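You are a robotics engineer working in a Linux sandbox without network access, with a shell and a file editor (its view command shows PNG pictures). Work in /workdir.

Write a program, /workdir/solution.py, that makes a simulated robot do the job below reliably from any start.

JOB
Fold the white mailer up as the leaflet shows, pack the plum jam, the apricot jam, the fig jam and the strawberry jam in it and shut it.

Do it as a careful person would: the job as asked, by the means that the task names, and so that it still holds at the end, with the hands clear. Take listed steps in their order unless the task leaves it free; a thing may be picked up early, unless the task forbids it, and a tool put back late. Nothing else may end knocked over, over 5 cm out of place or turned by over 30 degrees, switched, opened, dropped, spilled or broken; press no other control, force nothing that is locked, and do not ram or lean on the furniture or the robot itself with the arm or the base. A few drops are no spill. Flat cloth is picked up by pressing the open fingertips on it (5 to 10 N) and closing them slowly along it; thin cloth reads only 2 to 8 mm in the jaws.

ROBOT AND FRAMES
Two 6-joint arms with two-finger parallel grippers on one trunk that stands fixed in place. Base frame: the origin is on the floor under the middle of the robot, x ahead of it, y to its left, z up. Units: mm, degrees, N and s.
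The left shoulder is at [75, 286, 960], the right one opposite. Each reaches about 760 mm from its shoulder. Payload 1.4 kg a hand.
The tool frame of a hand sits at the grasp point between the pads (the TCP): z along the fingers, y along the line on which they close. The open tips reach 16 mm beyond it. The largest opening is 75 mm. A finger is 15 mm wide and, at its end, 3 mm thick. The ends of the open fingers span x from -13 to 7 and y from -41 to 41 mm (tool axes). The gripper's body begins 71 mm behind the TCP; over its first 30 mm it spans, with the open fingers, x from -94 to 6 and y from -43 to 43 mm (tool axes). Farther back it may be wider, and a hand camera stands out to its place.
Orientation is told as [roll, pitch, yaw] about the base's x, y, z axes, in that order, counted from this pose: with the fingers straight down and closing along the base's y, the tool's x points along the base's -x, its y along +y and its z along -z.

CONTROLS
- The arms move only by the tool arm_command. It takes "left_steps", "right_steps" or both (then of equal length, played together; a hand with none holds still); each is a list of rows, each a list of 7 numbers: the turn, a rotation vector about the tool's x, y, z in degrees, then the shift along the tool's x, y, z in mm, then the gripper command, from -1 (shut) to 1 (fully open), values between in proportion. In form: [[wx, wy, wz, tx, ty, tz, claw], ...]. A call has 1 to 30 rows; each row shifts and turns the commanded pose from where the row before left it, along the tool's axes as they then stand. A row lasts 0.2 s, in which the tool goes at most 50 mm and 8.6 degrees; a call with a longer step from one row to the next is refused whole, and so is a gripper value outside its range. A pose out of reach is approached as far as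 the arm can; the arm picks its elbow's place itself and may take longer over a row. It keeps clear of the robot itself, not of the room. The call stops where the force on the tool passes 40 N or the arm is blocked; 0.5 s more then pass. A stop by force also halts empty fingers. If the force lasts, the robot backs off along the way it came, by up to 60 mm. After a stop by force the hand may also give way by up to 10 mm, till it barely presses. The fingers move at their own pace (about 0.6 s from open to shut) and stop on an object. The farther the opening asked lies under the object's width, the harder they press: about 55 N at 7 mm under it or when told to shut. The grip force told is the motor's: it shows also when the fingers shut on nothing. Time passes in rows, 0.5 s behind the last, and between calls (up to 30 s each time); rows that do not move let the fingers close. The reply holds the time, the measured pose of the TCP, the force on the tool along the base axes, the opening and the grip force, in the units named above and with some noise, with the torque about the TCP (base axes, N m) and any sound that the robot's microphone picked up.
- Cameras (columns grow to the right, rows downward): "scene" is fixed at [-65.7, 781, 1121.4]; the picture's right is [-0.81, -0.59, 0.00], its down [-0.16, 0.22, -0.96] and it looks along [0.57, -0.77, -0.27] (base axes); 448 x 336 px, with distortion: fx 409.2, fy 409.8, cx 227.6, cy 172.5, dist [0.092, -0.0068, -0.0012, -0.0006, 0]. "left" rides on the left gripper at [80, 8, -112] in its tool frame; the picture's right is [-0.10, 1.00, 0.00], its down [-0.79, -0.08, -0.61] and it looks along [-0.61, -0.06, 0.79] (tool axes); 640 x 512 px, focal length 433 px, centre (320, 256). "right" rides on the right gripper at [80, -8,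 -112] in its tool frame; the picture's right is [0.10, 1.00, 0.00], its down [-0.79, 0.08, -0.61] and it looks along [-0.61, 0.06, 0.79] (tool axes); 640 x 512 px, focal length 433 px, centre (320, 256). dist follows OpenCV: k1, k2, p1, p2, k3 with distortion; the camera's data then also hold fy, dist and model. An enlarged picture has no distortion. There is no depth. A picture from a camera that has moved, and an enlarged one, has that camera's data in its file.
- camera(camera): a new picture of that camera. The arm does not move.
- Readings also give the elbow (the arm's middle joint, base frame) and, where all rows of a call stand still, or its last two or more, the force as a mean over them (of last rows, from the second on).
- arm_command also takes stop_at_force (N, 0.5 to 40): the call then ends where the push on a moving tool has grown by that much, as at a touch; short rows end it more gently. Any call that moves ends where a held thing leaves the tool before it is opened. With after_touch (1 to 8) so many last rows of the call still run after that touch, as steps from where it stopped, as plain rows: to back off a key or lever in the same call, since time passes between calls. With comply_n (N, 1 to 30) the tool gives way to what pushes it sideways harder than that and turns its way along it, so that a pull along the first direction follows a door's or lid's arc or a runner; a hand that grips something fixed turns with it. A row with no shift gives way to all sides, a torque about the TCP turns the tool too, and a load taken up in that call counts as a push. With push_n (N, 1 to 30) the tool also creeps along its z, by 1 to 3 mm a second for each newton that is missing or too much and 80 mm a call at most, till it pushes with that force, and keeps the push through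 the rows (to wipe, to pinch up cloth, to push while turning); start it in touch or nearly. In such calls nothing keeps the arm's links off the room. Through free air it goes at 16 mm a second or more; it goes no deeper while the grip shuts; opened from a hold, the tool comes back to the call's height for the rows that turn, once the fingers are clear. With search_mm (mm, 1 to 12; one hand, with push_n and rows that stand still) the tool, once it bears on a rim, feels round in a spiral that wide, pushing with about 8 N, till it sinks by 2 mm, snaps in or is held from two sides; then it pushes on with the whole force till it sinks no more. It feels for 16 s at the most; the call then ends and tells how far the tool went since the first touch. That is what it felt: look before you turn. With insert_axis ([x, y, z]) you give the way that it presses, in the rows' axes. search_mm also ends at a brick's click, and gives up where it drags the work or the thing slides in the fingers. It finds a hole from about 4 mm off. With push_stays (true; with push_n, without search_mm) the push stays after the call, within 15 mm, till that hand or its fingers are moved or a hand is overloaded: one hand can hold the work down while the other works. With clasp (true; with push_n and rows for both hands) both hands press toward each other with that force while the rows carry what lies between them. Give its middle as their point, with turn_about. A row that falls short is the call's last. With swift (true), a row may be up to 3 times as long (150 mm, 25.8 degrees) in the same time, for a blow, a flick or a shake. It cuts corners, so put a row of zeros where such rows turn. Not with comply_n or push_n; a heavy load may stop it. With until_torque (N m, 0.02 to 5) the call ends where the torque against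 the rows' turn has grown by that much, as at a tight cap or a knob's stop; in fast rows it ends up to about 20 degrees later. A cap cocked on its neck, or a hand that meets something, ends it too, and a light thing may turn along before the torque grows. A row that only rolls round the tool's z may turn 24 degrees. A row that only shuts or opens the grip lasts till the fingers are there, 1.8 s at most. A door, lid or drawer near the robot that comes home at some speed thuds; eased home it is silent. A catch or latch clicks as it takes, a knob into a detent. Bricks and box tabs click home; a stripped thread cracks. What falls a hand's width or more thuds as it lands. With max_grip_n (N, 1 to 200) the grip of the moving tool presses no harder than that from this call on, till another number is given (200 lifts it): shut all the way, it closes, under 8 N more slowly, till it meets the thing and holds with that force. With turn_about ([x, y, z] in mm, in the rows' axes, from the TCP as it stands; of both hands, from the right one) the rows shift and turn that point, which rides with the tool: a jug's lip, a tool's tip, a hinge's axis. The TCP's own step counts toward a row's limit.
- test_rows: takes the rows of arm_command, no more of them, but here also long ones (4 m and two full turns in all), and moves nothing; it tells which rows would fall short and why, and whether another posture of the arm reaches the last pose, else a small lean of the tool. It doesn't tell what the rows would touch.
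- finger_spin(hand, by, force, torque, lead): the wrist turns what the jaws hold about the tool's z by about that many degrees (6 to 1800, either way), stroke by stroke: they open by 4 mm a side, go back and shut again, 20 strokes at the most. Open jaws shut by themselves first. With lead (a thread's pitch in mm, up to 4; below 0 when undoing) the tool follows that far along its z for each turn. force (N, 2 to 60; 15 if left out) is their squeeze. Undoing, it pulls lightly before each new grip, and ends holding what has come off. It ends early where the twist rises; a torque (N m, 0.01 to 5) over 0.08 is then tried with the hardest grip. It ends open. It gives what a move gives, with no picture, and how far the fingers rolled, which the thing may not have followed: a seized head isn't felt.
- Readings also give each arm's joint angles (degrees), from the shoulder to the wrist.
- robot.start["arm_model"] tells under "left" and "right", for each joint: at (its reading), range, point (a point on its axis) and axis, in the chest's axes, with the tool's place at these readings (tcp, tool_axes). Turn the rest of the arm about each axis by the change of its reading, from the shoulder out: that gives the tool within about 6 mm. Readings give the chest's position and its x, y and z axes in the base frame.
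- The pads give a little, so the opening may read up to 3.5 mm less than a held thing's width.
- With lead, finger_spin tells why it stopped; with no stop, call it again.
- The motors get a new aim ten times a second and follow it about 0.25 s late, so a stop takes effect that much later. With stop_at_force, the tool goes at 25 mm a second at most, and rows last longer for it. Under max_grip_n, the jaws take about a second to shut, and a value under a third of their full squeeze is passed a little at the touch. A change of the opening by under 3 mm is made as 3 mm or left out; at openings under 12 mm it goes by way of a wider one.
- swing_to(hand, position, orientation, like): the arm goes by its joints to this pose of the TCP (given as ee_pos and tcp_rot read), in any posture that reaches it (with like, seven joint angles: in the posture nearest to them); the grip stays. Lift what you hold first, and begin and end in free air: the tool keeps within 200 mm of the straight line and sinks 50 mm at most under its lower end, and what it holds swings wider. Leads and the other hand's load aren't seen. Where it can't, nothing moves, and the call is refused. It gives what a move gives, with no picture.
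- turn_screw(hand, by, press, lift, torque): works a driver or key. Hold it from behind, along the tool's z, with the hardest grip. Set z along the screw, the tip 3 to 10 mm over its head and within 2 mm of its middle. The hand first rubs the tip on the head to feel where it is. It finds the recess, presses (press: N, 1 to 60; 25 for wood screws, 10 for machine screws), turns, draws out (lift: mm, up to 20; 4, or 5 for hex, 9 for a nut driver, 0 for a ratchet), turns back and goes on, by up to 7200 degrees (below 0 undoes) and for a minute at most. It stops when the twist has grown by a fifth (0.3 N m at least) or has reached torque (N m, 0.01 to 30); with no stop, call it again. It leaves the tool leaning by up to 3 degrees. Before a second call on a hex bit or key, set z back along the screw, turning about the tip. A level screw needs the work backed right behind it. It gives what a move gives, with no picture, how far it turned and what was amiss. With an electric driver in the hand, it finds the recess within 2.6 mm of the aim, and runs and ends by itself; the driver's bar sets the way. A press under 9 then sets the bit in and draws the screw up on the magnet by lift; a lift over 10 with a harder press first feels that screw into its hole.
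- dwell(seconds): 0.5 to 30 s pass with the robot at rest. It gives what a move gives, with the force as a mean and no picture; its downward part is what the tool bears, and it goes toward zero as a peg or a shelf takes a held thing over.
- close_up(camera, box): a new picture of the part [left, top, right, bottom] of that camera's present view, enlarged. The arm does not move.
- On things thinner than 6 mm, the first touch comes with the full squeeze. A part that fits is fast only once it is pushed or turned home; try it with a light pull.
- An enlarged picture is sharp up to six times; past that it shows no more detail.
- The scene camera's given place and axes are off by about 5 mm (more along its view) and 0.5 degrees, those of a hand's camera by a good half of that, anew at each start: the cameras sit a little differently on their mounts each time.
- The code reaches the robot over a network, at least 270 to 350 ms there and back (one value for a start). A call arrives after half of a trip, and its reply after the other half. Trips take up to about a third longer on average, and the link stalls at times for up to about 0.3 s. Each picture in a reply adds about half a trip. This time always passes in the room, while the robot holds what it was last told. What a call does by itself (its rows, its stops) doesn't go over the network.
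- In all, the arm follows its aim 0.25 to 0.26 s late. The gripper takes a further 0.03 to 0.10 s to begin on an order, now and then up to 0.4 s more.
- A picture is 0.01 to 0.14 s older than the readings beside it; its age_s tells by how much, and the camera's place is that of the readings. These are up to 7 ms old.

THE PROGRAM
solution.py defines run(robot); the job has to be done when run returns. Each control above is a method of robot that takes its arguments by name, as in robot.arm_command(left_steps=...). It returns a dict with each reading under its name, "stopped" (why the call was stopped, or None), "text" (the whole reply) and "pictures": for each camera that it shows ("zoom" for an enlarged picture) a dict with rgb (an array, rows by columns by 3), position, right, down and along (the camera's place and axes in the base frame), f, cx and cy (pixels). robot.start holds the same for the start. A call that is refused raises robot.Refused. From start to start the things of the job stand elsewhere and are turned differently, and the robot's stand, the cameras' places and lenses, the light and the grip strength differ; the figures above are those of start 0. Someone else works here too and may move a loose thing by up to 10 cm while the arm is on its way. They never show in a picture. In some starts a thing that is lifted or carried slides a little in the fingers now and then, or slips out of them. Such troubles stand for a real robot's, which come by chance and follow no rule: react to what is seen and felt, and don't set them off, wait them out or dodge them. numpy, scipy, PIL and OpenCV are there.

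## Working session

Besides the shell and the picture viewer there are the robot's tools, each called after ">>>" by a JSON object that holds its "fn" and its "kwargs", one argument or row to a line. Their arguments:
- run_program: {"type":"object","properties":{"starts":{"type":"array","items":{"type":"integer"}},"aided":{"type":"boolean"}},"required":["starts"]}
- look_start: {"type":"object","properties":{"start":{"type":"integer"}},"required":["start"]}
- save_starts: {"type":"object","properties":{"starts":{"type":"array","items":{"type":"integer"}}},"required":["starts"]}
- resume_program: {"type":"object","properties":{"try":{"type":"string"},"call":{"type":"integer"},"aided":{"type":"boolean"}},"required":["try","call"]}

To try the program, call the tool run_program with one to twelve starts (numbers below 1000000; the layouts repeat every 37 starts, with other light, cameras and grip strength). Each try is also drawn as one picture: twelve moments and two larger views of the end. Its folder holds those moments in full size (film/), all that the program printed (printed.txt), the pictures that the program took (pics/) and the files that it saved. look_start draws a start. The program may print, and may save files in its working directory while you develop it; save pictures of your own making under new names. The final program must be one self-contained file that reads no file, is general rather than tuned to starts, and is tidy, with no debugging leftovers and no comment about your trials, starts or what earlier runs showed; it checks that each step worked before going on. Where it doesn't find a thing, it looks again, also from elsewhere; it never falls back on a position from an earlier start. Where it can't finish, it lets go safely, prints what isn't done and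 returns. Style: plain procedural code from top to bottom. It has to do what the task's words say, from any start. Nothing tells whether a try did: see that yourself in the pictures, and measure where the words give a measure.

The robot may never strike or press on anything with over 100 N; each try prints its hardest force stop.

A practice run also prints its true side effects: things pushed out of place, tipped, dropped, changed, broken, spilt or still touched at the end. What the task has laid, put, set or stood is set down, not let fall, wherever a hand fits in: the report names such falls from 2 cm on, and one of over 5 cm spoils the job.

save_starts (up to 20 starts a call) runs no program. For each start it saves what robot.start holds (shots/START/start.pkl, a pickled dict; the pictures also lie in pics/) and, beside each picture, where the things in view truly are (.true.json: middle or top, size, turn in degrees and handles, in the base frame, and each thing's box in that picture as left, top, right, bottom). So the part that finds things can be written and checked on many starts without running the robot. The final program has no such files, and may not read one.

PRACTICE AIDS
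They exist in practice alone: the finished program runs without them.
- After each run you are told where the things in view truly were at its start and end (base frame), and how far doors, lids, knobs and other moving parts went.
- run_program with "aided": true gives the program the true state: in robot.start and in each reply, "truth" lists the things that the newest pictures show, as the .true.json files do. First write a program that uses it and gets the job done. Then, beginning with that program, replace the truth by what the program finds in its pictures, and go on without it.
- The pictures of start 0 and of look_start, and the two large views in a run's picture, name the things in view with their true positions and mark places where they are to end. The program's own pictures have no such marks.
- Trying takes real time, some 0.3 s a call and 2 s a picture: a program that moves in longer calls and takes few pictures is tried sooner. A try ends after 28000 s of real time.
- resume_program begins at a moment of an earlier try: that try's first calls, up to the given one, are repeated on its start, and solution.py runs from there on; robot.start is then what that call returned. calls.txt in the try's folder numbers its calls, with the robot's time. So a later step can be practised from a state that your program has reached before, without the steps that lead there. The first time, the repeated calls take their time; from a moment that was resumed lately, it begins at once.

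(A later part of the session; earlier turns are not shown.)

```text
truly, at the start (base frame, mm): white mailer middle [437.0, 175.0, 771.0], turned -82.0 degrees; plum jam middle [591.0, -141.0, 799.0], turned -127.0 degrees; white mailer inside top [441.0, 175.0, 773.0], turned -82.0 degrees; apricot jam middle [530.0, -194.0, 799.0], turned -151.0 degrees; fig jam middle [583.0, -254.0, 799.0], turned -127.0 degrees; strawberry jam middle [643.0, -201.0, 799.0], turned -151.0 degrees; white mailer front wall middle [349.0, 162.0, 771.0], turned to 0.0 degrees (shut 90.0, open 0.0); white mailer right front ear middle [366.0, 52.0, 771.0], turned to -0.0 degrees (shut 90.0, open 0.0); white mailer left front ear middle [334.0, 271.0, 771.0], turned to -0.0 degrees (shut 90.0, open 0.0); white mailer right outer wall middle [454.0, 56.0, 771.0], turned to -0.0 degrees (shut 90.0, open 0.0); white mailer right wall top middle [459.0, 21.0, 771.0], turned to 0.0 degrees (shut 90.0, open 0.0); white mailer right inner wall middle [465.0, -12.0, 771.0], turned to 0.0 degrees (shut 90.0, open 0.0); white mailer left outer wall middle [419.0, 293.0, 771.0], turned to -0.0 degrees (shut 90.0, open 0.0); white mailer left wall top middle [414.0, 328.0, 771.0], turned to 0.0 degrees (shut 90.0, open 0.0); white mailer back wall middle [525.0, 188.0, 771.0], turned to -0.0 degrees (shut 90.0, open 0.0); white mailer right back ear middle [540.0, 78.0, 771.0], turned to 0.0 degrees (shut 90.0, open 0.0)
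truly, at the end (base frame, mm): white mailer left wall top middle [380.0, 157.0, 835.0], turned to 90.3 degrees (shut 90.0, open 0.0); white mailer left lid wing middle [387.0, 153.0, 809.0], turned to 89.1 degrees (shut 90.0, open 0.0); white mailer lid middle [448.0, 105.0, 832.0], turned to 91.5 degrees (shut 90.0, open 0.0); white mailer left outer wall middle [377.0, 159.0, 803.0], turned to 89.6 degrees (shut 90.0, open 0.0); white mailer back wall middle [482.0, 150.0, 803.0], turned to 90.9 degrees (shut 90.0, open 0.0); white mailer tuck flap middle [414.0, 61.0, 802.0], turned to 88.1 degrees (shut 90.0, open 0.0); white mailer front wall middle [412.0, 59.0, 803.0], turned to 89.4 degrees (shut 90.0, open 0.0); white mailer right wall top middle [515.0, 53.0, 835.0], turned to 86.2 degrees (shut 90.0, open 0.0); white mailer right lid wing middle [509.0, 58.0, 809.0], turned to 90.0 degrees (shut 90.0, open 0.0); white mailer right inner wall middle [512.0, 55.0, 804.0], turned to 93.1 degrees (shut 90.0, open 0.0); white mailer right outer wall middle [517.0, 51.0, 803.0], turned to 89.6 degrees (shut 90.0, open 0.0); jam tray middle [587.0, -197.0, 776.0], turned -139.0 degrees
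truly, parts that move: white mailer front wall turns from 90 (shut) to 0 (open) degrees: 0 at the start, 0 to 156.6 on the way, 89.4 at the end; white mailer right front ear turns from 90 (shut) to 0 (open) degrees: -0 at the start, -55.2 to 166.4 on the way, 89.5 at the end; white mailer left front ear turns from 90 (shut) to 0 (open) degrees: -0 at the start, -55.2 to 163.9 on the way, 89.5 at the end; white mailer right outer wall turns from 90 (shut) to 0 (open) degrees: -0 at the start, -0.1 to 90.5 on the way, 89.6 at the end; white mailer right wall top turns from 90 (shut) to 0 (open) degrees: 0 at the start, -0.3 to 89.7 on the way, 86.2 at the end; white mailer right inner wall turns from 90 (shut) to 0 (open) degrees: 0 at the start, 0 to 114.9 on the way, 93.1 at the end; white mailer left outer wall turns from 90 (shut) to 0 (open) degrees: -0 at the start, -1.1 to 90 on the way, 89.6 at the end; white mailer left wall top turns from 90 (shut) to 0 (open) degrees: 0 at the start, -0.4 to 97.6 on the way, 90.3 at the end

start 120: the program ran to its end; ended at 1489 s after 566 calls; force stops 1, the hardest at 40 N; side effects: none; picture: runs/089_start120/film.png
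truly, at the start (base frame, mm): white mailer middle [473.0, 316.0, 771.0], turned -74.0 degrees; plum jam middle [544.0, -131.0, 799.0], turned 47.0 degrees; white mailer inside top [477.0, 317.0, 773.0], turned -74.0 degrees; apricot jam middle [609.0, -86.0, 799.0], turned 23.0 degrees; fig jam middle [564.0, -20.0, 799.0], turned 47.0 degrees; strawberry jam middle [498.0, -66.0, 799.0], turned 23.0 degrees; white mailer right front ear middle [420.0, 185.0, 771.0], turned to -0.0 degrees (shut 90.0, open 0.0); white mailer front wall middle [388.0, 291.0, 771.0], turned to 0.0 degrees (shut 90.0, open 0.0); white mailer right outer wall middle [507.0, 201.0, 771.0], turned to -0.0 degrees (shut 90.0, open 0.0); white mailer left front ear middle [358.0, 397.0, 771.0], turned to -0.0 degrees (shut 90.0, open 0.0); white mailer right wall top middle [517.0, 167.0, 771.0], turned to -0.0 degrees (shut 90.0, open 0.0); white mailer right inner wall middle [527.0, 134.0, 771.0], turned to 0.0 degrees (shut 90.0, open 0.0); white mailer left outer wall middle [440.0, 431.0, 771.0], turned to -0.0 degrees (shut 90.0, open 0.0); white mailer right back ear middle [589.0, 234.0, 771.0], turned to -0.0 degrees (shut 90.0, open 0.0); white mailer back wall middle [559.0, 341.0, 771.0], turned to -0.0 degrees (shut 90.0, open 0.0); white mailer left wall top middle [430.0, 464.0, 771.0], turned to -0.0 degrees (shut 90.0, open 0.0)
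truly, at the end (base frame, mm): white mailer left wall top middle [358.0, 157.0, 834.0], turned to 91.5 degrees (shut 90.0, open 0.0); white mailer left lid wing middle [365.0, 152.0, 809.0], turned to 89.0 degrees (shut 90.0, open 0.0); white mailer lid middle [424.0, 102.0, 832.0], turned to 91.5 degrees (shut 90.0, open 0.0); white mailer left outer wall middle [356.0, 159.0, 803.0], turned to 89.6 degrees (shut 90.0, open 0.0); white mailer left inner wall middle [361.0, 154.0, 803.0], turned to 87.8 degrees (shut 90.0, open 0.0); white mailer back wall middle [460.0, 145.0, 803.0], turned to 90.9 degrees (shut 90.0, open 0.0); white mailer tuck flap middle [388.0, 60.0, 802.0], turned to 88.1 degrees (shut 90.0, open 0.0); white mailer front wall middle [386.0, 57.0, 803.0], turned to 89.4 degrees (shut 90.0, open 0.0); white mailer right wall top middle [488.0, 46.0, 835.0], turned to 74.1 degrees (shut 90.0, open 0.0); white mailer right inner wall middle [485.0, 48.0, 805.0], turned to 105.0 degrees (shut 90.0, open 0.0); white mailer right outer wall middle [490.0, 44.0, 803.0], turned to 89.8 degrees (shut 90.0, open 0.0); jam tray middle [554.0, -76.0, 776.0], turned 35.0 degrees
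truly, parts that move: white mailer right front ear turns from 90 (shut) to 0 (open) degrees: -0 at the start, -56.4 to 167 on the way, 89.5 at the end; white mailer front wall turns from 90 (shut) to 0 (open) degrees: 0 at the start, 0 to 156.9 on the way, 89.4 at the end; white mailer right outer wall turns from 90 (shut) to 0 (open) degrees: -0 at the start, -0.1 to 90.4 on the way, 89.8 at the end; white mailer left front ear turns from 90 (shut) to 0 (open) degrees: -0 at the start, -56.4 to 169 on the way, 89.5 at the end; white mailer right wall top turns from 90 (shut) to 0 (open) degrees: -0 at the start, -0.3 to 85.2 on the way, 74.1 at the end; white mailer right inner wall turns from 90 (shut) to 0 (open) degrees: 0 at the start, 0 to 132.9 on the way, 105 at the end; white mailer left outer wall turns from 90 (shut) to 0 (open) degrees: -0 at the start, -0.1 to 90.4 on the way, 89.6 at the end; white mailer right back ear turns from 90 (shut) to 0 (open) degrees: -0 at the start, -40.8 to 172 on the way, 89.5 at the end

start 122: the program ran to its end; ended at 1452 s after 525 calls; force stops 0; side effects: none; picture: runs/089_start122/film.png
truly, at the start (base frame, mm): white mailer middle [433.0, 265.0, 771.0], turned -68.0 degrees; plum jam middle [564.0, -121.0, 799.0], turned 106.0 degrees; white mailer inside top [437.0, 266.0, 773.0], turned -68.0 degrees; apricot jam middle [559.0, -41.0, 799.0], turned 82.0 degrees; fig jam middle [479.0, -47.0, 799.0], turned 106.0 degrees; strawberry jam middle [484.0, -127.0, 799.0], turned 82.0 degrees; white mailer front wall middle [351.0, 232.0, 771.0], turned to 0.0 degrees (shut 90.0, open 0.0); white mailer right front ear middle [393.0, 130.0, 771.0], turned to -0.0 degrees (shut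 90.0, open 0.0); white mailer left front ear middle [311.0, 335.0, 771.0], turned to -0.0 degrees (shut 90.0, open 0.0); white mailer right outer wall middle [478.0, 153.0, 771.0], turned to -0.0 degrees (shut 90.0, open 0.0); white mailer right wall top middle [490.0, 121.0, 771.0], turned to -0.0 degrees (shut 90.0, open 0.0); white mailer left outer wall middle [389.0, 376.0, 771.0], turned to -0.0 degrees (shut 90.0, open 0.0); white mailer right inner wall middle [503.0, 89.0, 771.0], turned to 0.0 degrees (shut 90.0, open 0.0); white mailer left wall top middle [376.0, 409.0, 771.0], turned to 0.0 degrees (shut 90.0, open 0.0); white mailer back wall middle [516.0, 298.0, 771.0], turned to -0.0 degrees (shut 90.0, open 0.0); white mailer left inner wall middle [364.0, 441.0, 771.0], turned to 0.0 degrees (shut 90.0, open 0.0)
truly, at the end (base frame, mm): white mailer middle [405.0, 111.0, 771.0], turned -38.0 degrees; white mailer left lid wing middle [347.0, 161.0, 865.0], turned to 88.6 degrees (shut 90.0, open 0.0); white mailer lid middle [419.0, 128.0, 879.0], turned to 36.9 degrees (shut 90.0, open 0.0); white mailer tuck flap middle [380.0, 79.0, 919.0], turned to 59.6 degrees (shut 90.0, open 0.0); white mailer left wall top middle [339.0, 163.0, 835.0], turned to 83.0 degrees (shut 90.0, open 0.0); white mailer left inner wall middle [342.0, 161.0, 804.0], turned to 96.3 degrees (shut 90.0, open 0.0); white mailer left outer wall middle [336.0, 166.0, 803.0], turned to 89.6 degrees (shut 90.0, open 0.0); white mailer back wall middle [441.0, 155.0, 803.0], turned to 91.2 degrees (shut 90.0, open 0.0); white mailer front wall middle [370.0, 66.0, 803.0], turned to 90.9 degrees (shut 90.0, open 0.0); white mailer right wall top middle [472.0, 58.0, 835.0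], turned to 83.1 degrees (shut 90.0, open 0.0); white mailer right outer wall middle [475.0, 56.0, 803.0], turned to 89.6 degrees (shut 90.0, open 0.0); jam tray middle [524.0, -87.0, 776.0], turned 95.0 degrees
truly, parts that move: white mailer front wall turns from 90 (shut) to 0 (open) degrees: 0 at the start, 0 to 158.5 on the way, 90.9 at the end; white mailer right front ear turns from 90 (shut) to 0 (open) degrees: -0 at the start, -62.1 to 166.4 on the way, 89.5 at the end; white mailer left front ear turns from 90 (shut) to 0 (open) degrees: -0 at the start, -62.1 to 167.1 on the way, 89.5 at the end; white mailer right outer wall turns from 90 (shut) to 0 (open) degrees: -0 at the start, -0.1 to 90.4 on the way, 89.6 at the end; white mailer right wall top turns from 90 (shut) to 0 (open) degrees: -0 at the start, -0.1 to 89.8 on the way, 83.1 at the end; white mailer left outer wall turns from 90 (shut) to 0 (open) degrees: -0 at the start, -0.4 to 89.8 on the way, 89.6 at the end; white mailer right inner wall turns from 90 (shut) to 0 (open) degrees: 0 at the start, 0 to 131 on the way, 96 at the end; white mailer left wall top turns from 90 (shut) to 0 (open) degrees: 0 at the start, -0.9 to 98.2 on the way, 83 at the end
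Stopped because the lid does not stay shut. Not done: shutting the lid.

start 125: the program ran to its end; ended at 1258 s after 469 calls; force stops 0; side effects: none; picture: runs/089_start125/film.png
truly, at the start (base frame, mm): white mailer middle [347.0, 128.0, 771.0], turned -115.0 degrees; plum jam middle [478.0, -237.0, 799.0], turned -161.0 degrees; white mailer inside top [351.0, 127.0, 773.0], turned -115.0 degrees; apricot jam middle [399.0, -246.0, 799.0], turned 175.0 degrees; fig jam middle [408.0, -326.0, 799.0], turned -161.0 degrees; strawberry jam middle [487.0, -317.0, 799.0], turned 175.0 degrees; white mailer right front ear middle [221.0, 64.0, 771.0], turned to -0.0 degrees (shut 90.0, open 0.0); white mailer right outer wall middle [297.0, 19.0, 771.0], turned to -0.0 degrees (shut 90.0, open 0.0); white mailer right wall top middle [282.0, -12.0, 771.0], turned to 0.0 degrees (shut 90.0, open 0.0); white mailer front wall middle [266.0, 165.0, 771.0], turned to 0.0 degrees (shut 90.0, open 0.0); white mailer right inner wall middle [268.0, -44.0, 771.0], turned to 0.0 degrees (shut 90.0, open 0.0); jam tray middle [443.0, -281.0, 776.0], turned -173.0 degrees; white mailer right back ear middle [381.0, -9.0, 771.0], turned to 0.0 degrees (shut 90.0, open 0.0); white mailer back wall middle [428.0, 91.0, 771.0], turned to -0.0 degrees (shut 90.0, open 0.0); white mailer left front ear middle [313.0, 265.0, 771.0], turned to -0.0 degrees (shut 90.0, open 0.0); white mailer left outer wall middle [397.0, 237.0, 771.0], turned to -0.0 degrees (shut 90.0, open 0.0)
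truly, at the end (base frame, mm): white mailer left wall top middle [341.0, 154.0, 835.0], turned to 80.7 degrees (shut 90.0, open 0.0); white mailer left lid wing middle [349.0, 150.0, 809.0], turned to 89.9 degrees (shut 90.0, open 0.0); white mailer lid middle [410.0, 104.0, 832.0], turned to 91.5 degrees (shut 90.0, open 0.0); white mailer left inner wall middle [344.0, 152.0, 805.0], turned to 98.6 degrees (shut 90.0, open 0.0); white mailer left outer wall middle [339.0, 156.0, 803.0], turned to 89.6 degrees (shut 90.0, open 0.0); white mailer back wall middle [444.0, 150.0, 803.0], turned to 90.9 degrees (shut 90.0, open 0.0); white mailer tuck flap middle [378.0, 59.0, 802.0], turned to 88.1 degrees (shut 90.0, open 0.0); white mailer front wall middle [376.0, 57.0, 803.0], turned to 89.3 degrees (shut 90.0, open 0.0); white mailer right wall top middle [479.0, 53.0, 835.0], turned to 84.2 degrees (shut 90.0, open 0.0); white mailer right inner wall middle [476.0, 56.0, 804.0], turned to 95.1 degrees (shut 90.0, open 0.0); white mailer right outer wall middle [482.0, 51.0, 803.0], turned to 89.6 degrees (shut 90.0, open 0.0); jam tray middle [443.0, -281.0, 776.0], turned -173.0 degrees; mailer leaflet middle [756.0, 123.0, 903.0], turned -75.0 degrees
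truly, parts that move: white mailer right front ear turns from 90 (shut) to 0 (open) degrees: -0 at the start, -47.9 to 166.7 on the way, 89.5 at the end; white mailer right outer wall turns from 90 (shut) to 0 (open) degrees: -0 at the start, -0.1 to 90.4 on the way, 89.6 at the end; white mailer right wall top turns from 90 (shut) to 0 (open) degrees: 0 at the start, -0.1 to 89.3 on the way, 84.2 at the end; white mailer front wall turns from 90 (shut) to 0 (open) degrees: 0 at the start, 0 to 154.6 on the way, 89.3 at the end; white mailer right inner wall turns from 90 (shut) to 0 (open) degrees: 0 at the start, 0 to 133.2 on the way, 95.1 at the end; white mailer right back ear turns from 90 (shut) to 0 (open) degrees: 0 at the start, -77 to 172 on the way, 89.5 at the end; white mailer back wall turns from 90 (shut) to 0 (open) degrees: -0 at the start, -0.1 to 160.9 on the way, 90.9 at the end; white mailer left front ear turns from 90 (shut) to 0 (open) degrees: -0 at the start, -47.9 to 165.7 on the way, 89.5 at the end

start 131: the program ran to its end; ended at 1347 s after 493 calls; force stops 0; side effects: none; picture: runs/089_start131/film.png
truly, at the start (base frame, mm): white mailer middle [441.0, 260.0, 771.0], turned -94.0 degrees; plum jam middle [610.0, -209.0, 799.0], turned 48.0 degrees; white mailer inside top [445.0, 259.0, 773.0], turned -94.0 degrees; apricot jam middle [675.0, -162.0, 799.0], turned 24.0 degrees; fig jam middle [628.0, -97.0, 799.0], turned 48.0 degrees; strawberry jam middle [563.0, -144.0, 799.0], turned 24.0 degrees; white mailer right front ear middle [346.0, 155.0, 771.0], turned to -0.0 degrees (shut 90.0, open 0.0); white mailer right wall top middle [431.0, 105.0, 771.0], turned to 0.0 degrees (shut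 90.0, open 0.0); white mailer right outer wall middle [433.0, 140.0, 771.0], turned to -0.0 degrees (shut 90.0, open 0.0); white mailer right inner wall middle [429.0, 71.0, 771.0], turned to 0.0 degrees (shut 90.0, open 0.0); white mailer front wall middle [353.0, 266.0, 771.0], turned to 0.0 degrees (shut 90.0, open 0.0); white mailer right back ear middle [521.0, 144.0, 771.0], turned to 0.0 degrees (shut 90.0, open 0.0); white mailer left front ear middle [361.0, 376.0, 771.0], turned to -0.0 degrees (shut 90.0, open 0.0); white mailer back wall middle [530.0, 254.0, 771.0], turned to -0.0 degrees (shut 90.0, open 0.0); white mailer left outer wall middle [449.0, 379.0, 771.0], turned to -0.0 degrees (shut 90.0, open 0.0); white mailer right lid wing middle [611.0, 148.0, 771.0], turned to 0.0 degrees (shut 90.0, open 0.0)
truly, at the end (base frame, mm): white mailer middle [441.0, 88.0, 771.0], turned -40.0 degrees; plum jam middle [610.0, -209.0, 799.0], turned 48.0 degrees; white mailer inside top [444.0, 91.0, 773.0], turned -40.0 degrees; apricot jam middle [675.0, -162.0, 799.0], turned 24.0 degrees; fig jam middle [628.0, -97.0, 799.0], turned 48.0 degrees; strawberry jam middle [563.0, -144.0, 799.0], turned 24.0 degrees; white mailer left wall top middle [376.0, 143.0, 834.0], turned to 91.0 degrees (shut 90.0, open 0.0); white mailer left lid wing middle [446.0, 226.0, 868.0], turned to 69.8 degrees (shut 90.0, open 0.0); white mailer left outer wall middle [373.0, 145.0, 803.0], turned to 89.6 degrees (shut 90.0, open 0.0); white mailer lid middle [514.0, 175.0, 846.0], turned to -77.1 degrees (shut 90.0, open 0.0); white mailer back wall middle [478.0, 132.0, 803.0], turned to 89.2 degrees (shut 90.0, open 0.0); white mailer front wall middle [404.0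, 44.0, 803.0], turned to 90.0 degrees (shut 90.0, open 0.0); white mailer tuck flap middle [551.0, 219.0, 886.0], turned to 71.1 degrees (shut 90.0, open 0.0); white mailer right wall top middle [507.0, 33.0, 835.0], turned to 85.6 degrees (shut 90.0, open 0.0); white mailer right lid wing middle [570.0, 122.0, 869.0], turned to 90.3 degrees (shut 90.0, open 0.0); white mailer right inner wall middle [504.0, 36.0, 804.0], turned to 93.7 degrees (shut 90.0, open 0.0)
truly, parts that move: white mailer right front ear turns from 90 (shut) to 0 (open) degrees: -0 at the start, -55.8 to 166.4 on the way, 89.5 at the end; white mailer right wall top turns from 90 (shut) to 0 (open) degrees: 0 at the start, -0.4 to 89.7 on the way, 85.6 at the end; white mailer right outer wall turns from 90 (shut) to 0 (open) degrees: -0 at the start, -0.1 to 90.4 on the way, 89.6 at the end; white mailer right inner wall turns from 90 (shut) to 0 (open) degrees: 0 at the start, 0 to 131.1 on the way, 93.7 at the end; white mailer front wall turns from 90 (shut) to 0 (open) degrees: 0 at the start, 0 to 156.8 on the way, 90 at the end; white mailer right back ear turns from 90 (shut) to 0 (open) degrees: 0 at the start, -40.8 to 172 on the way, 89.5 at the end; white mailer left front ear turns from 90 (shut) to 0 (open) degrees: -0 at the start, -55.8 to 169.1 on the way, 89.5 at the end; white mailer back wall turns from 90 (shut) to 0 (open) degrees: -0 at the start, -0.2 to 160.9 on the way, 89.2 at the end
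Stopped because not all the jars are in the mailer. Not done: packing the jars, shutting the lid.

start 138: the program ran to its end; ended at 716 s after 253 calls; force stops 1, the hardest at 40 N; side effects: none; picture: runs/089_start138/film.png
truly, at the start (base frame, mm): white mailer middle [434.0, 295.0, 771.0], turned -106.0 degrees; plum jam middle [510.0, -39.0, 799.0], turned 170.0 degrees; white mailer inside top [438.0, 294.0, 773.0], turned -106.0 degrees; apricot jam middle [435.0, -9.0, 799.0], turned 146.0 degrees; fig jam middle [406.0, -84.0, 799.0], turned 170.0 degrees; strawberry jam middle [481.0, -113.0, 799.0], turned 146.0 degrees; white mailer right front ear middle [320.0, 212.0, 771.0], turned to -0.0 degrees (shut 90.0, open 0.0); white mailer right outer wall middle [401.0, 180.0, 771.0], turned to -0.0 degrees (shut 90.0, open 0.0); white mailer right wall top middle [392.0, 146.0, 771.0], turned to 0.0 degrees (shut 90.0, open 0.0); white mailer front wall middle [348.0, 319.0, 771.0], turned to 0.0 degrees (shut 90.0, open 0.0); white mailer right inner wall middle [383.0, 113.0, 771.0], turned to 0.0 degrees (shut 90.0, open 0.0); white mailer right back ear middle [488.0, 165.0, 771.0], turned to 0.0 degrees (shut 90.0, open 0.0); white mailer back wall middle [520.0, 271.0, 771.0], turned to -0.0 degrees (shut 90.0, open 0.0); white mailer left front ear middle [379.0, 425.0, 771.0], turned to -0.0 degrees (shut 90.0, open 0.0); white mailer left outer wall middle [466.0, 411.0, 771.0], turned to -0.0 degrees (shut 90.0, open 0.0); white mailer right lid wing middle [577.0, 151.0, 771.0], turned to 0.0 degrees (shut 90.0, open 0.0)
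truly, at the end (base frame, mm): white mailer middle [429.0, 226.0, 772.0], turned -62.0 degrees; plum jam middle [491.0, -44.0, 799.0], turned -179.0 degrees; white mailer inside top [433.0, 228.0, 773.0], turned -62.0 degrees; apricot jam middle [412.0, -28.0, 799.0], turned 157.0 degrees; fig jam middle [396.0, -107.0, 799.0], turned -179.0 degrees; strawberry jam middle [475.0, -122.0, 799.0], turned 157.0 degrees; white mailer front wall middle [371.0, 195.0, 802.0], turned to 74.6 degrees (shut 90.0, open 0.0); white mailer left front ear middle [310.0, 284.0, 797.0], turned to -31.1 degrees (shut 90.0, open 0.0); white mailer back wall middle [484.0, 256.0, 803.0], turned to 81.1 degrees (shut 90.0, open 0.0); white mailer left lid wing middle [496.0, 359.0, 861.0], turned to 69.9 degrees (shut 90.0, open 0.0); white mailer left outer wall middle [372.0, 332.0, 772.0], turned to 0.2 degrees (shut 90.0, open 0.0); white mailer left back ear middle [448.0, 356.0, 799.0], turned to -37.7 degrees (shut 90.0, open 0.0); white mailer left wall top middle [356.0, 363.0, 772.0], turned to -0.1 degrees (shut 90.0, open 0.0); white mailer lid middle [538.0, 284.0, 839.0], turned to -75.7 degrees (shut 90.0, open 0.0); white mailer left inner wall middle [341.0, 391.0, 783.0], turned to 20.2 degrees (shut 90.0, open 0.0); white mailer right front ear middle [415.0, 95.0, 798.0], turned to -20.6 degrees (shut 90.0, open 0.0)
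truly, parts that move: white mailer right front ear turns from 90 (shut) to 0 (open) degrees: -0 at the start, -50.9 to 0.9 on the way, -20.6 at the end; white mailer right outer wall turns from 90 (shut) to 0 (open) degrees: -0 at the start, -0.1 to 0.5 on the way, 0.1 at the end; white mailer right wall top turns from 90 (shut) to 0 (open) degrees: 0 at the start, -0.2 to 3.1 on the way, -0.2 at the end; white mailer front wall turns from 90 (shut) to 0 (open) degrees: 0 at the start, 0 to 155.3 on the way, 74.6 at the end; white mailer right inner wall turns from 90 (shut) to 0 (open) degrees: 0 at the start, 0 to 46.6 on the way, 19.4 at the end; white mailer right back ear turns from 90 (shut) to 0 (open) degrees: 0 at the start, -76.4 to 0.8 on the way, -40.2 at the end; white mailer back wall turns from 90 (shut) to 0 (open) degrees: -0 at the start, -0.1 to 160.7 on the way, 81.1 at the end; white mailer left front ear turns from 90 (shut) to 0 (open) degrees: -0 at the start, -31.2 to 1 on the way, -31.1 at the end
Stopped because the right side wall is not locked. Not done: folding the mailer up, packing the jars, shutting the lid.

start 142: the program ran to its end; ended at 1540 s after 595 calls; force stops 1, the hardest at 40 N; side effects: none; picture: runs/089_start142/film.png
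truly, at the start (base frame, mm): white mailer middle [425.0, 185.0, 771.0], turned -100.0 degrees; plum jam middle [605.0, -76.0, 799.0], turned 178.0 degrees; white mailer inside top [429.0, 185.0, 773.0], turned -100.0 degrees; apricot jam middle [528.0, -56.0, 799.0], turned 154.0 degrees; fig jam middle [508.0, -133.0, 799.0], turned 178.0 degrees; strawberry jam middle [585.0, -153.0, 799.0], turned 154.0 degrees; white mailer right front ear middle [319.0, 92.0, 771.0], turned to -0.0 degrees (shut 90.0, open 0.0); white mailer front wall middle [337.0, 201.0, 771.0], turned to -0.0 degrees (shut 90.0, open 0.0); white mailer right outer wall middle [404.0, 67.0, 771.0], turned to -0.0 degrees (shut 90.0, open 0.0); white mailer right wall top middle [398.0, 33.0, 771.0], turned to 0.0 degrees (shut 90.0, open 0.0); white mailer right inner wall middle [392.0, -1.0, 771.0], turned to 0.0 degrees (shut 90.0, open 0.0); white mailer left front ear middle [358.0, 309.0, 771.0], turned to -0.0 degrees (shut 90.0, open 0.0); white mailer right back ear middle [492.0, 62.0, 771.0], turned to 0.0 degrees (shut 90.0, open 0.0); white mailer back wall middle [513.0, 170.0, 771.0], turned to -0.0 degrees (shut 90.0, open 0.0); white mailer left outer wall middle [445.0, 304.0, 771.0], turned to -0.0 degrees (shut 90.0, open 0.0); white mailer left wall top middle [452.0, 338.0, 771.0], turned to 0.0 degrees (shut 90.0, open 0.0)
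truly, at the end (base frame, mm): white mailer middle [448.0, 115.0, 771.0], turned -31.0 degrees; plum jam middle [436.0, 160.0, 796.0], turned -146.0 degrees; white mailer inside top [450.0, 118.0, 773.0], turned -31.0 degrees; apricot jam middle [410.0, 117.0, 796.0], turned -175.0 degrees; fig jam middle [466.0, 83.0, 796.0], turned -145.0 degrees; strawberry jam middle [493.0, 124.0, 796.0], turned -174.0 degrees; white mailer left wall top middle [375.0, 159.0, 835.0], turned to 83.9 degrees (shut 90.0, open 0.0); white mailer left lid wing middle [433.0, 251.0, 867.0], turned to 74.7 degrees (shut 90.0, open 0.0); white mailer left inner wall middle [378.0, 157.0, 804.0], turned to 95.4 degrees (shut 90.0, open 0.0); white mailer left outer wall middle [372.0, 161.0, 803.0], turned to 89.6 degrees (shut 90.0, open 0.0); white mailer lid middle [507.0, 211.0, 845.0], turned to -79.0 degrees (shut 90.0, open 0.0); white mailer back wall middle [478.0, 164.0, 803.0], turned to 89.8 degrees (shut 90.0, open 0.0); white mailer tuck flap middle [538.0, 262.0, 883.0], turned to 68.8 degrees (shut 90.0, open 0.0); white mailer front wall middle [418.0, 66.0, 803.0], turned to 90.1 degrees (shut 90.0, open 0.0); white mailer right lid wing middle [570.0, 168.0, 868.0], turned to 92.0 degrees (shut 90.0, open 0.0); white mailer right wall top middle [521.0, 70.0, 835.0], turned to 83.3 degrees (shut 90.0, open 0.0)
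truly, parts that move: white mailer right front ear turns from 90 (shut) to 0 (open) degrees: -0 at the start, -61.8 to 166.3 on the way, 89.5 at the end; white mailer front wall turns from 90 (shut) to 0 (open) degrees: -0 at the start, -0 to 158.6 on the way, 90.1 at the end; white mailer right outer wall turns from 90 (shut) to 0 (open) degrees: -0 at the start, -0.2 to 90.5 on the way, 89.6 at the end; white mailer right wall top turns from 90 (shut) to 0 (open) degrees: 0 at the start, -0.2 to 88.7 on the way, 83.3 at the end; white mailer right inner wall turns from 90 (shut) to 0 (open) degrees: 0 at the start, 0 to 132 on the way, 95.9 at the end; white mailer left front ear turns from 90 (shut) to 0 (open) degrees: -0 at the start, -61.8 to 166.4 on the way, 89.5 at the end; white mailer right back ear turns from 90 (shut) to 0 (open) degrees: 0 at the start, -76.9 to 172 on the way, 89.5 at the end; white mailer back wall turns from 90 (shut) to 0 (open) degrees: -0 at the start, -0.1 to 160.9 on the way, 89.8 at the end
Stopped because a wing of the lid leans outward. Not done: shutting the lid.

start 143: the program ran to its end; ended at 138 s after 52 calls; force stops 0; side effects: none; picture: runs/089_start143/film.png
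truly, at the start (base frame, mm): white mailer middle [462.0, 110.0, 771.0], turned -72.0 degrees; plum jam middle [559.0, -268.0, 799.0], turned 15.0 degrees; white mailer inside top [466.0, 112.0, 773.0], turned -72.0 degrees; apricot jam middle [639.0, -263.0, 799.0], turned -9.0 degrees; fig jam middle [635.0, -183.0, 799.0], turned 15.0 degrees; strawberry jam middle [555.0, -188.0, 799.0], turned -9.0 degrees; white mailer front wall middle [378.0, 82.0, 771.0], turned to 0.0 degrees (shut 90.0, open 0.0); white mailer left front ear middle [344.0, 187.0, 771.0], turned to -0.0 degrees (shut 90.0, open 0.0); white mailer right front ear middle [414.0, -22.0, 771.0], turned to -0.0 degrees (shut 90.0, open 0.0); white mailer left outer wall middle [424.0, 224.0, 771.0], turned to -0.0 degrees (shut 90.0, open 0.0); white mailer left wall top middle [413.0, 257.0, 771.0], turned to 0.0 degrees (shut 90.0, open 0.0); white mailer right outer wall middle [500.0, -4.0, 771.0], turned to -0.0 degrees (shut 90.0, open 0.0); white mailer left inner wall middle [402.0, 290.0, 771.0], turned to 0.0 degrees (shut 90.0, open 0.0); white mailer right wall top middle [512.0, -37.0, 771.0], turned to 0.0 degrees (shut 90.0, open 0.0); white mailer right inner wall middle [522.0, -69.0, 771.0], turned to 0.0 degrees (shut 90.0, open 0.0); white mailer back wall middle [547.0, 139.0, 771.0], turned to -0.0 degrees (shut 90.0, open 0.0)
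truly, at the end (base frame, mm): white mailer middle [462.0, 110.0, 771.0], turned -72.0 degrees; plum jam middle [559.0, -268.0, 799.0], turned 15.0 degrees; white mailer inside top [466.0, 112.0, 773.0], turned -72.0 degrees; apricot jam middle [639.0, -263.0, 799.0], turned -9.0 degrees; fig jam middle [635.0, -183.0, 799.0], turned 15.0 degrees; strawberry jam middle [555.0, -188.0, 799.0], turned -9.0 degrees; white mailer right front ear middle [414.0, -22.0, 771.0], turned to -0.0 degrees (shut 90.0, open 0.0); white mailer right inner wall middle [522.0, -69.0, 771.0], turned to 0.0 degrees (shut 90.0, open 0.0); jam tray middle [597.0, -226.0, 776.0], turned 3.0 degrees; white mailer left inner wall middle [402.0, 290.0, 771.0], turned to 0.0 degrees (shut 90.0, open 0.0); white mailer right wall top middle [512.0, -37.0, 771.0], turned to 0.0 degrees (shut 90.0, open 0.0); white mailer right outer wall middle [500.0, -4.0, 771.0], turned to -0.0 degrees (shut 90.0, open 0.0); white mailer left wall top middle [413.0, 257.0, 771.0], turned to 0.0 degrees (shut 90.0, open 0.0); white mailer left outer wall middle [424.0, 224.0, 771.0], turned to -0.0 degrees (shut 90.0, open 0.0); white mailer left front ear middle [344.0, 187.0, 771.0], turned to -0.0 degrees (shut 90.0, open 0.0); white mailer front wall middle [378.0, 82.0, 771.0], turned to 0.0 degrees (shut 90.0, open 0.0)
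truly, parts that move: white mailer front wall turns from 90 (shut) to 0 (open) degrees: 0 at the start, 0 to 0 on the way, 0 at the end; white mailer left front ear turns from 90 (shut) to 0 (open) degrees: -0 at the start, -0 to -0 on the way, -0 at the end; white mailer right front ear turns from 90 (shut) to 0 (open) degrees: -0 at the start, -0 to -0 on the way, -0 at the end; white mailer left outer wall turns from 90 (shut) to 0 (open) degrees: -0 at the start, -0 to -0 on the way, -0 at the end; white mailer left wall top turns from 90 (shut) to 0 (open) degrees: 0 at the start, 0 to 0 on the way, 0 at the end; white mailer right outer wall turns from 90 (shut) to 0 (open) degrees: -0 at the start, -0 to -0 on the way, -0 at the end; white mailer left inner wall turns from 90 (shut) to 0 (open) degrees: 0 at the start, 0 to 0 on the way, 0 at the end; white mailer right wall top turns from 90 (shut) to 0 (open) degrees: 0 at the start, 0 to 0 on the way, 0 at the end
Stopped because the arm was stopped. Not done: finding the things, folding the mailer up, packing the jars, shutting the lid.

start 145: the program ran to its end; ended at 1259 s after 466 calls; force stops 0; side effects: none; picture: runs/089_start145/film.png
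truly, at the start (base frame, mm): white mailer middle [392.0, 271.0, 771.0], turned -67.0 degrees; plum jam middle [596.0, -119.0, 799.0], turned 125.0 degrees; white mailer inside top [396.0, 272.0, 773.0], turned -67.0 degrees; apricot jam middle [565.0, -46.0, 799.0], turned 101.0 degrees; fig jam middle [492.0, -77.0, 799.0], turned 125.0 degrees; strawberry jam middle [523.0, -151.0, 799.0], turned 101.0 degrees; white mailer right front ear middle [356.0, 135.0, 771.0], turned to -0.0 degrees (shut 90.0, open 0.0); white mailer front wall middle [311.0, 235.0, 771.0], turned to 0.0 degrees (shut 90.0, open 0.0); white mailer right outer wall middle [440.0, 161.0, 771.0], turned to -0.0 degrees (shut 90.0, open 0.0); white mailer right wall top middle [454.0, 129.0, 771.0], turned to -0.0 degrees (shut 90.0, open 0.0); white mailer left front ear middle [267.0, 337.0, 771.0], turned to -0.0 degrees (shut 90.0, open 0.0); white mailer right inner wall middle [467.0, 97.0, 771.0], turned to -0.0 degrees (shut 90.0, open 0.0); white mailer right back ear middle [516.0, 204.0, 771.0], turned to -0.0 degrees (shut 90.0, open 0.0); white mailer left outer wall middle [344.0, 381.0, 771.0], turned to -0.0 degrees (shut 90.0, open 0.0); white mailer back wall middle [474.0, 306.0, 771.0], turned to -0.0 degrees (shut 90.0, open 0.0); white mailer left wall top middle [330.0, 413.0, 771.0], turned to 0.0 degrees (shut 90.0, open 0.0)
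truly, at the end (base frame, mm): white mailer left wall top middle [336.0, 164.0, 835.0], turned to 89.6 degrees (shut 90.0, open 0.0); white mailer left lid wing middle [343.0, 160.0, 809.0], turned to 89.1 degrees (shut 90.0, open 0.0); white mailer lid middle [403.0, 111.0, 832.0], turned to 91.5 degrees (shut 90.0, open 0.0); white mailer left outer wall middle [334.0, 166.0, 803.0], turned to 89.6 degrees (shut 90.0, open 0.0); white mailer back wall middle [438.0, 155.0, 803.0], turned to 90.9 degrees (shut 90.0, open 0.0); white mailer tuck flap middle [368.0, 67.0, 802.0], turned to 88.1 degrees (shut 90.0, open 0.0); white mailer front wall middle [366.0, 65.0, 803.0], turned to 89.3 degrees (shut 90.0, open 0.0); white mailer right wall top middle [469.0, 57.0, 835.0], turned to 74.7 degrees (shut 90.0, open 0.0); white mailer right inner wall middle [466.0, 59.0, 805.0], turned to 104.5 degrees (shut 90.0, open 0.0); white mailer right outer wall middle [472.0, 55.0, 803.0], turned to 89.8 degrees (shut 90.0, open 0.0); jam tray middle [544.0, -98.0, 776.0], turned 113.0 degrees
truly, parts that move: white mailer right front ear turns from 90 (shut) to 0 (open) degrees: -0 at the start, -62.1 to 166.5 on the way, 89.5 at the end; white mailer front wall turns from 90 (shut) to 0 (open) degrees: 0 at the start, 0 to 158.5 on the way, 89.3 at the end; white mailer right outer wall turns from 90 (shut) to 0 (open) degrees: -0 at the start, -0.1 to 90.4 on the way, 89.8 at the end; white mailer right wall top turns from 90 (shut) to 0 (open) degrees: -0 at the start, -0.1 to 80.5 on the way, 74.7 at the end; white mailer left front ear turns from 90 (shut) to 0 (open) degrees: -0 at the start, -62.1 to 170.2 on the way, 89.5 at the end; white mailer right inner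 wall turns from 90 (shut) to 0 (open) degrees: -0 at the start, -0 to 133 on the way, 104.5 at the end; white mailer right back ear turns from 90 (shut) to 0 (open) degrees: -0 at the start, -40.2 to 172 on the way, 89.5 at the end; white mailer left outer wall turns from 90 (shut) to 0 (open) degrees: -0 at the start, -1.1 to 89.7 on the way, 89.6 at the end
```

```bash
cd /workdir; python3 dev/ov.py 089 | cut -c1-900; tail -12 runs/089_start143/log.txt | cut -c1-250
```

```text
111: fj LwL LwL FwL > PwL LwR > FwR PwR PwR LiL LiR > Ltu Ltu Ftu Lfr Lfr Ffr FW > BW |S > e e R T20 |S e e R T6 J > J J J Q LID END lid=92 tuck=88
113: fj LwL FwL PwL > LwR LwR > FwR PwR LiL LiR > Ltu Ltu Ftu Lfr Lfr Ffr FW BW > |S > e e R T30 |S e e R T8 J > J J J Q LID END lid=92 tuck=88
114: fj LwL LwR FwR > PwR LwL > FwL PwL LiL LiR > Ltu Ltu Ftu Lfr Lfr Lfr Ffr FW > BW |S > e e R T20 |S e e R T7 J > J {424 row 6 (right hand): the held thing left the tool; } [424 arm was stopped] REC J fj J J Q LID END lid=92 tuck=88
115: fj LwL FwL PwL > LwR LwR FwR PwR > LiL LiR > Ltu Ltu Ftu Lfr Lfr Ffr FW BW > |S > e e R T8 |S e e R T8 J > J J J Q LID END lid=92 tuck=88
120: fj LwL LwL FwL > PwL LwR LwR > FwR PwR LiL LiR > Ltu Ftu Lfr Lfr Ffr FW BW > |S > e e R T11 |S e e R T {362 row 1 (left hand): the force on the tool passed its limit at 40 N (the readings are from after } |S R {428 left hand out of reach, approached as far as the arm can: row 17 (row 17: the arm would meet the robot's b} [428 arm was stopped] REC |S R T11 J > J J J LID END lid=92 tuck=88
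122: fj LwL FwL PwL LwR > FwR PwR LiL LiR > Ltu Ftu Ftu Lfr Lfr Ffr FW BW > |S > e e R T10 |S > e e R T1 J > J J J Q LID LID LID LID [525 lid does not stay shut] END lid=37 tuck=60
125: fj LwL LwL FwL PwL LwR > FwR PwR LiL LiR > Ltu Ftu Lfr Lfr Lfr Lfr Ffr FW > BW |S > e e R T10 |S e e R T5 J > J J J Q LID END lid=92 tuck=88
131: fj LwL FwL PwL LwR > FwR > PwR LiL LiR > Ltu Ltu Ftu > Lfr Lfr Ffr FW BW > |S > e e R T43 |S e e R T10 J > [408 jar is no longer there] REC J fj [417 jar is no longer there] REC J fj [426 jar is no longer there] REC J fj [435 jar is no longer there] REC J fj [444 jar is no longer there] REC J fj [453 jar is no longer there] REC J fj [462 jar is no longer there] REC J fj [471 jar is no longer there] REC J fj [480 jar is no longer there] REC J fj [489 jar is no longer there] REC [493 all the jars are in the ma] END lid=-77 tuck=71
138: fj LwL FwL PwL LwR > FwR PwR > LiL > LiR > Ltu Ftu Lfr Lfr Ffr FW BW > {236 row 2 (right hand): the force on the tool passed its limit at 40 N (the readings are from after} [236 arm was stopped] REC |S [245 roke cannot be reached] REC |S [247 roke cannot be reached] REC |S [249 roke cannot be reached] REC |S [251 roke cannot be reached] REC [253 right side wall is not loc] END lid=-76
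142: fj LwL FwL PwL LwR > FwR PwR > LiL LiR > Ltu Ftu Lfr > Lfr Ffr FW BW > |S > e e R T {301 row 2 (right hand): the force on the tool passed its limit at 40 N (the readings are from after} |S R T42 |S > e e R T6 J > J J J Q [571 y point is out of reach] REC Q [578 y point is out of reach] REC Q [585 y point is out of reach] REC Q [592 y point is out of reach] REC [595 ng of the lid leans outwar] END lid=-79 tuck=69
143: fj {52 right hand out of reach, approached as far as the arm can: row 15 (row 15: joint 4 at its end (1 is at the } [52 arm was stopped] END 
145: fj LwL FwL PwL LwR > FwR PwR LiL LiR > Ltu Ltu Ftu Lfr Lfr Ffr FW BW > |S > e e R T13 |S e e R T6 J > J J J Q LID END lid=92 tuck=88
  fit 36 r [0.83]  moved [ 0. -2.  0.] off [8. 7. 1.]
  . 37  r [-80. -95.  68.] F [ 2.  1. -2.] g 75.0 0  B[462. 110.  18.]
  fit 38 r [0.88]  moved [ 2. -0. -0.] off [8. 7. 1.]
  edge in 43 l 340.0
  edge in 45 l 340.0
  edge in 49 r 340.0
  edge in 51 r 342.0
  edge 342.0
== 51 t133 find_jars 4 [470. 116.  19.]
   !! 52 right hand out of reach, approached as far as the arm can: row 15 (row 15: joint 4 at its end (1 is at the shoulder); short by 8.0 mm and 2.0 degrees)
   !! UPSET 52 the arm was stopped in ['find_jars', 'views_of', 'go', 'move', 'drive']
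== end 52 137.8  B[462. 110.  18.]
```

```bash
cd /workdir; tail -3 runs/089_start143/calls.txt | cut -c1-400; grep -n "== .* shut\b" runs/089_start122/log.txt; sed -n '/== [0-9]* t[0-9]* shut \[/,$p' runs/089_start122/log.txt | cut -c1-200 | head -75
```

```text
50 133.2 s arm_command
51 133.5 s camera
52 137.8 s arm_command
410:== 429 t1138 shut [404. 122.  51.]
== 429 t1138 shut [404. 122.  51.]
  fit 433 l [0.75]  moved [ 1.  2. -0.] off [-2.  7.  2.] tuck=77~1/76 wL=70~0/70 wR=94~2/92?
== 433 t1151 square_wing 1 0 [404. 120.  52.]
  fit 437 r [0.86]  moved [-1. -1. -0.] off [-3.  8.  1.]
  . 438  r [107.  86. 107.] F [-3. -1. -0.] g 39.8 0 lid=-72 wL=70 tuck=76 wR=92 B[406. 113.  50.]
  . 439  r [109.  87. 108.] F [-3. -1.  1.] g 2.2 50 lid=-72 wL=70 tuck=76 wR=92 B[406. 113.  50.]
  . 441  r [106.  80. 109.] F [-2. -1. -3.] g 2.2 50 lid=-72 wL=90 tuck=76 wR=92 B[406. 111.  51.]
  fit 443 r [0.86]  moved [ 1. -4. -1.] off [-5. 12.  0.] wL=89~1/89
== 443 t1181 shut_lid 0 [401. 123.  51.]
  fit 447 l [0.91]  moved [0. 6. 1.] off [1. 7. 1.]
  . 448  l [119.   0. 101.] F [ 3. -1. -0.] g 74.9 0 lid=-72 wL=89 tuck=77 wR=92 B[406. 111.  51.]
  . 451  l [-11.  -0. 116.] F [-2.  1.  3.] g 31.7 2 lid=48 wL=89 tuck=127 wR=92 B[406. 111.  51.]
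  . 452  l [-29.  -0.  77.] F [-2.  2.  3.] g 45.4 1 lid=73 wL=89 tuck=113 wR=92 B[406. 112.  51.]
  . 453  l [-69.   5.  64.] F [ 2. -0.  8.] g 74.9 1 lid=85 wL=89 tuck=58 wR=92 B[405. 111.  51.]
  . 454  l [-66.   6.  57.] F [-1.  6. 22.] g 74.9 1 lid=87 wL=89 tuck=39 wR=92 B[405. 111.  51.]
  fit 457 l [0.53, 0.52, 0.53]  moved [ 7. -0.  0.] off [-2.  2.  1.] lid=38~0/36 tuck=77~2/61WRONG
  fit 459 l [0.68]  moved [-5.  1. -0.] off [2. 7. 2.] lid=38~0/36 tuck=76~2/61WRONG
  fit 462 l [0.8]  moved [ 2. -2.  0.] off [-2.  6.  1.] lid=86~1/36WRONG tuck=76~2/61WRONG
  lid seen at 37.0 lid=36 wL=89 tuck=61 wR=92 B[405. 111.  51.]
== 462 t1245 shut_lid 1 [403. 117.  52.]
== 462 t1245 reopen_lid [403. 117.  52.]
  fit 464 l [0.83]  moved [ 8.  4. -2.] off [-5. -2.  1.] tuck=72~2/61WRONG
  fit 468 l [0.79]  moved [-9. -2.  1.] off [-1.  5.  1.] lid=9~0/9 tuck=81~1/78
  fit 470 l [0.75]  moved [-0. -0. -1.] off [-0.  5.  2.]
  . 472  l [-11.  -1. 117.] F [-3. -0.  3.] g 31.2 2 lid=49 wL=89 tuck=125 wR=92 B[405. 111.  51.]
  . 473  l [-29.  -0.  79.] F [-1.  2.  2.] g 43.7 0 lid=72 wL=89 tuck=111 wR=92 B[406. 111.  51.]
  . 474  l [-69.   6.  64.] F [2. 1. 8.] g 74.9 2 lid=85 wL=89 tuck=60 wR=92 B[404. 111.  51.]
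  . 475  l [-66.   7.  57.] F [-2.  7. 23.] g 74.9 1 lid=87 wL=89 tuck=37 wR=92 B[404. 111.  51.]
  fit 478 l [0.51, 0.51, 0.51]  moved [ 4. -0.  0.] off [-2.  2.  1.] lid=38~0/36 tuck=79~2/60WRONG
  fit 480 l [0.66]  moved [-5.  0. -0.] off [2. 6. 2.] lid=38~0/36 tuck=78~2/60WRONG
  fit 483 l [0.77]  moved [ 2. -1.  0.] off [-1.  5.  1.] lid=87~1/36WRONG tuck=78~2/60WRONG
  lid seen at 37.0 lid=36 wL=89 tuck=60 wR=92 B[404. 111.  51.]
== 483 t1314 shut_lid 2 [403. 116.  52.]
== 483 t1314 reopen_lid [403. 116.  52.]
  fit 485 l [0.78]  moved [ 9.  4. -2.] off [-5. -3.  2.] tuck=74~2/60WRONG
  fit 489 l [0.78]  moved [-10.  -2.   1.] off [-1.  5.  1.] lid=9~0/10 tuck=81~1/77
  fit 491 l [0.72]  moved [-0. -1. -0.] off [-0.  5.  2.]
  . 493  l [-11.  -0. 117.] F [-2. -0.  2.] g 31.2 2 lid=48 wL=89 tuck=126 wR=92 B[404. 110.  51.]
  . 494  l [-29.   0.  79.] F [-2.  1.  4.] g 45.6 1 lid=72 wL=89 tuck=110 wR=92 B[405. 111.  51.]
  . 495  l [-70.   6.  65.] F [2. 1. 6.] g 74.9 0 lid=85 wL=89 tuck=60 wR=92 B[404. 110.  51.]
  . 496  l [-67.   7.  59.] F [-1.  7. 23.] g 74.9 0 lid=87 wL=89 tuck=38 wR=92 B[404. 110.  51.]
  fit 499 l [0.52, 0.52, 0.52]  moved [3. 0. 0.] off [-2.  3.  1.] lid=38~1/36 tuck=78~2/60WRONG
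  fit 501 l [0.68]  moved [-5.  1. -0.] off [1. 7. 2.] lid=38~0/36 tuck=78~2/60WRONG
  fit 504 l [0.78]  moved [ 1. -1.  0.] off [-2.  6.  1.] lid=87~1/36WRONG tuck=78~2/60WRONG
  lid seen at 37.0 lid=36 wL=89 tuck=60 wR=92 B[404. 110.  51.]
== 504 t1382 shut_lid 3 [402. 116.  52.]
== 504 t1382 reopen_lid [402. 116.  52.]
  fit 506 l [0.55, 0.8]  moved [ 8.  4. -2.] off [-5. -1.  2.] tuck=74~2/60WRONG
  fit 510 l [0.77]  moved [-10.  -2.   1.] off [-1.  6.  1.] lid=9~0/10 tuck=81~1/77
  fit 512 l [0.72]  moved [ 0. -0. -0.] off [-1.  6.  2.]
  . 514  l [ -9.  -2. 118.] F [-2. -0.  3.] g 30.7 2 lid=48 wL=89 tuck=124 wR=92 B[406. 111.  52.]
  . 515  l [-28.  -2.  81.] F [-1.  1.  3.] g 45.4 1 lid=70 wL=89 tuck=109 wR=92 B[406. 111.  52.]
  . 516  l [-71.   6.  65.] F [1. 1. 6.] g 74.9 1 lid=85 wL=89 tuck=60 wR=92 B[405. 111.  52.]
  . 517  l [-68.   6.  59.] F [-0.  7. 22.] g 74.9 1 lid=87 wL=89 tuck=37 wR=92 B[405. 111.  52.]
  fit 520 l [0.5, 0.51, 0.51]  moved [2. 1. 0.] off [-2.  2.  0.] lid=38~1/37 tuck=78~2/60WRONG
  fit 522 l [0.67]  moved [-5.  1. -0.] off [2. 7. 1.] lid=39~0/37 tuck=78~2/60WRONG
  fit 525 l [0.78]  moved [ 2. -2.  0.] off [-2.  6.  0.] lid=87~1/37WRONG tuck=78~2/60WRONG
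  lid seen at 37.0 lid=37 wL=89 tuck=60 wR=92 B[405. 111.  52.]
   !! UNFINISHED 525 the lid does not stay shut
== end 525 1450.9 lid=37 wL=89 tuck=60 wR=92 B[405. 111.  52.]
```

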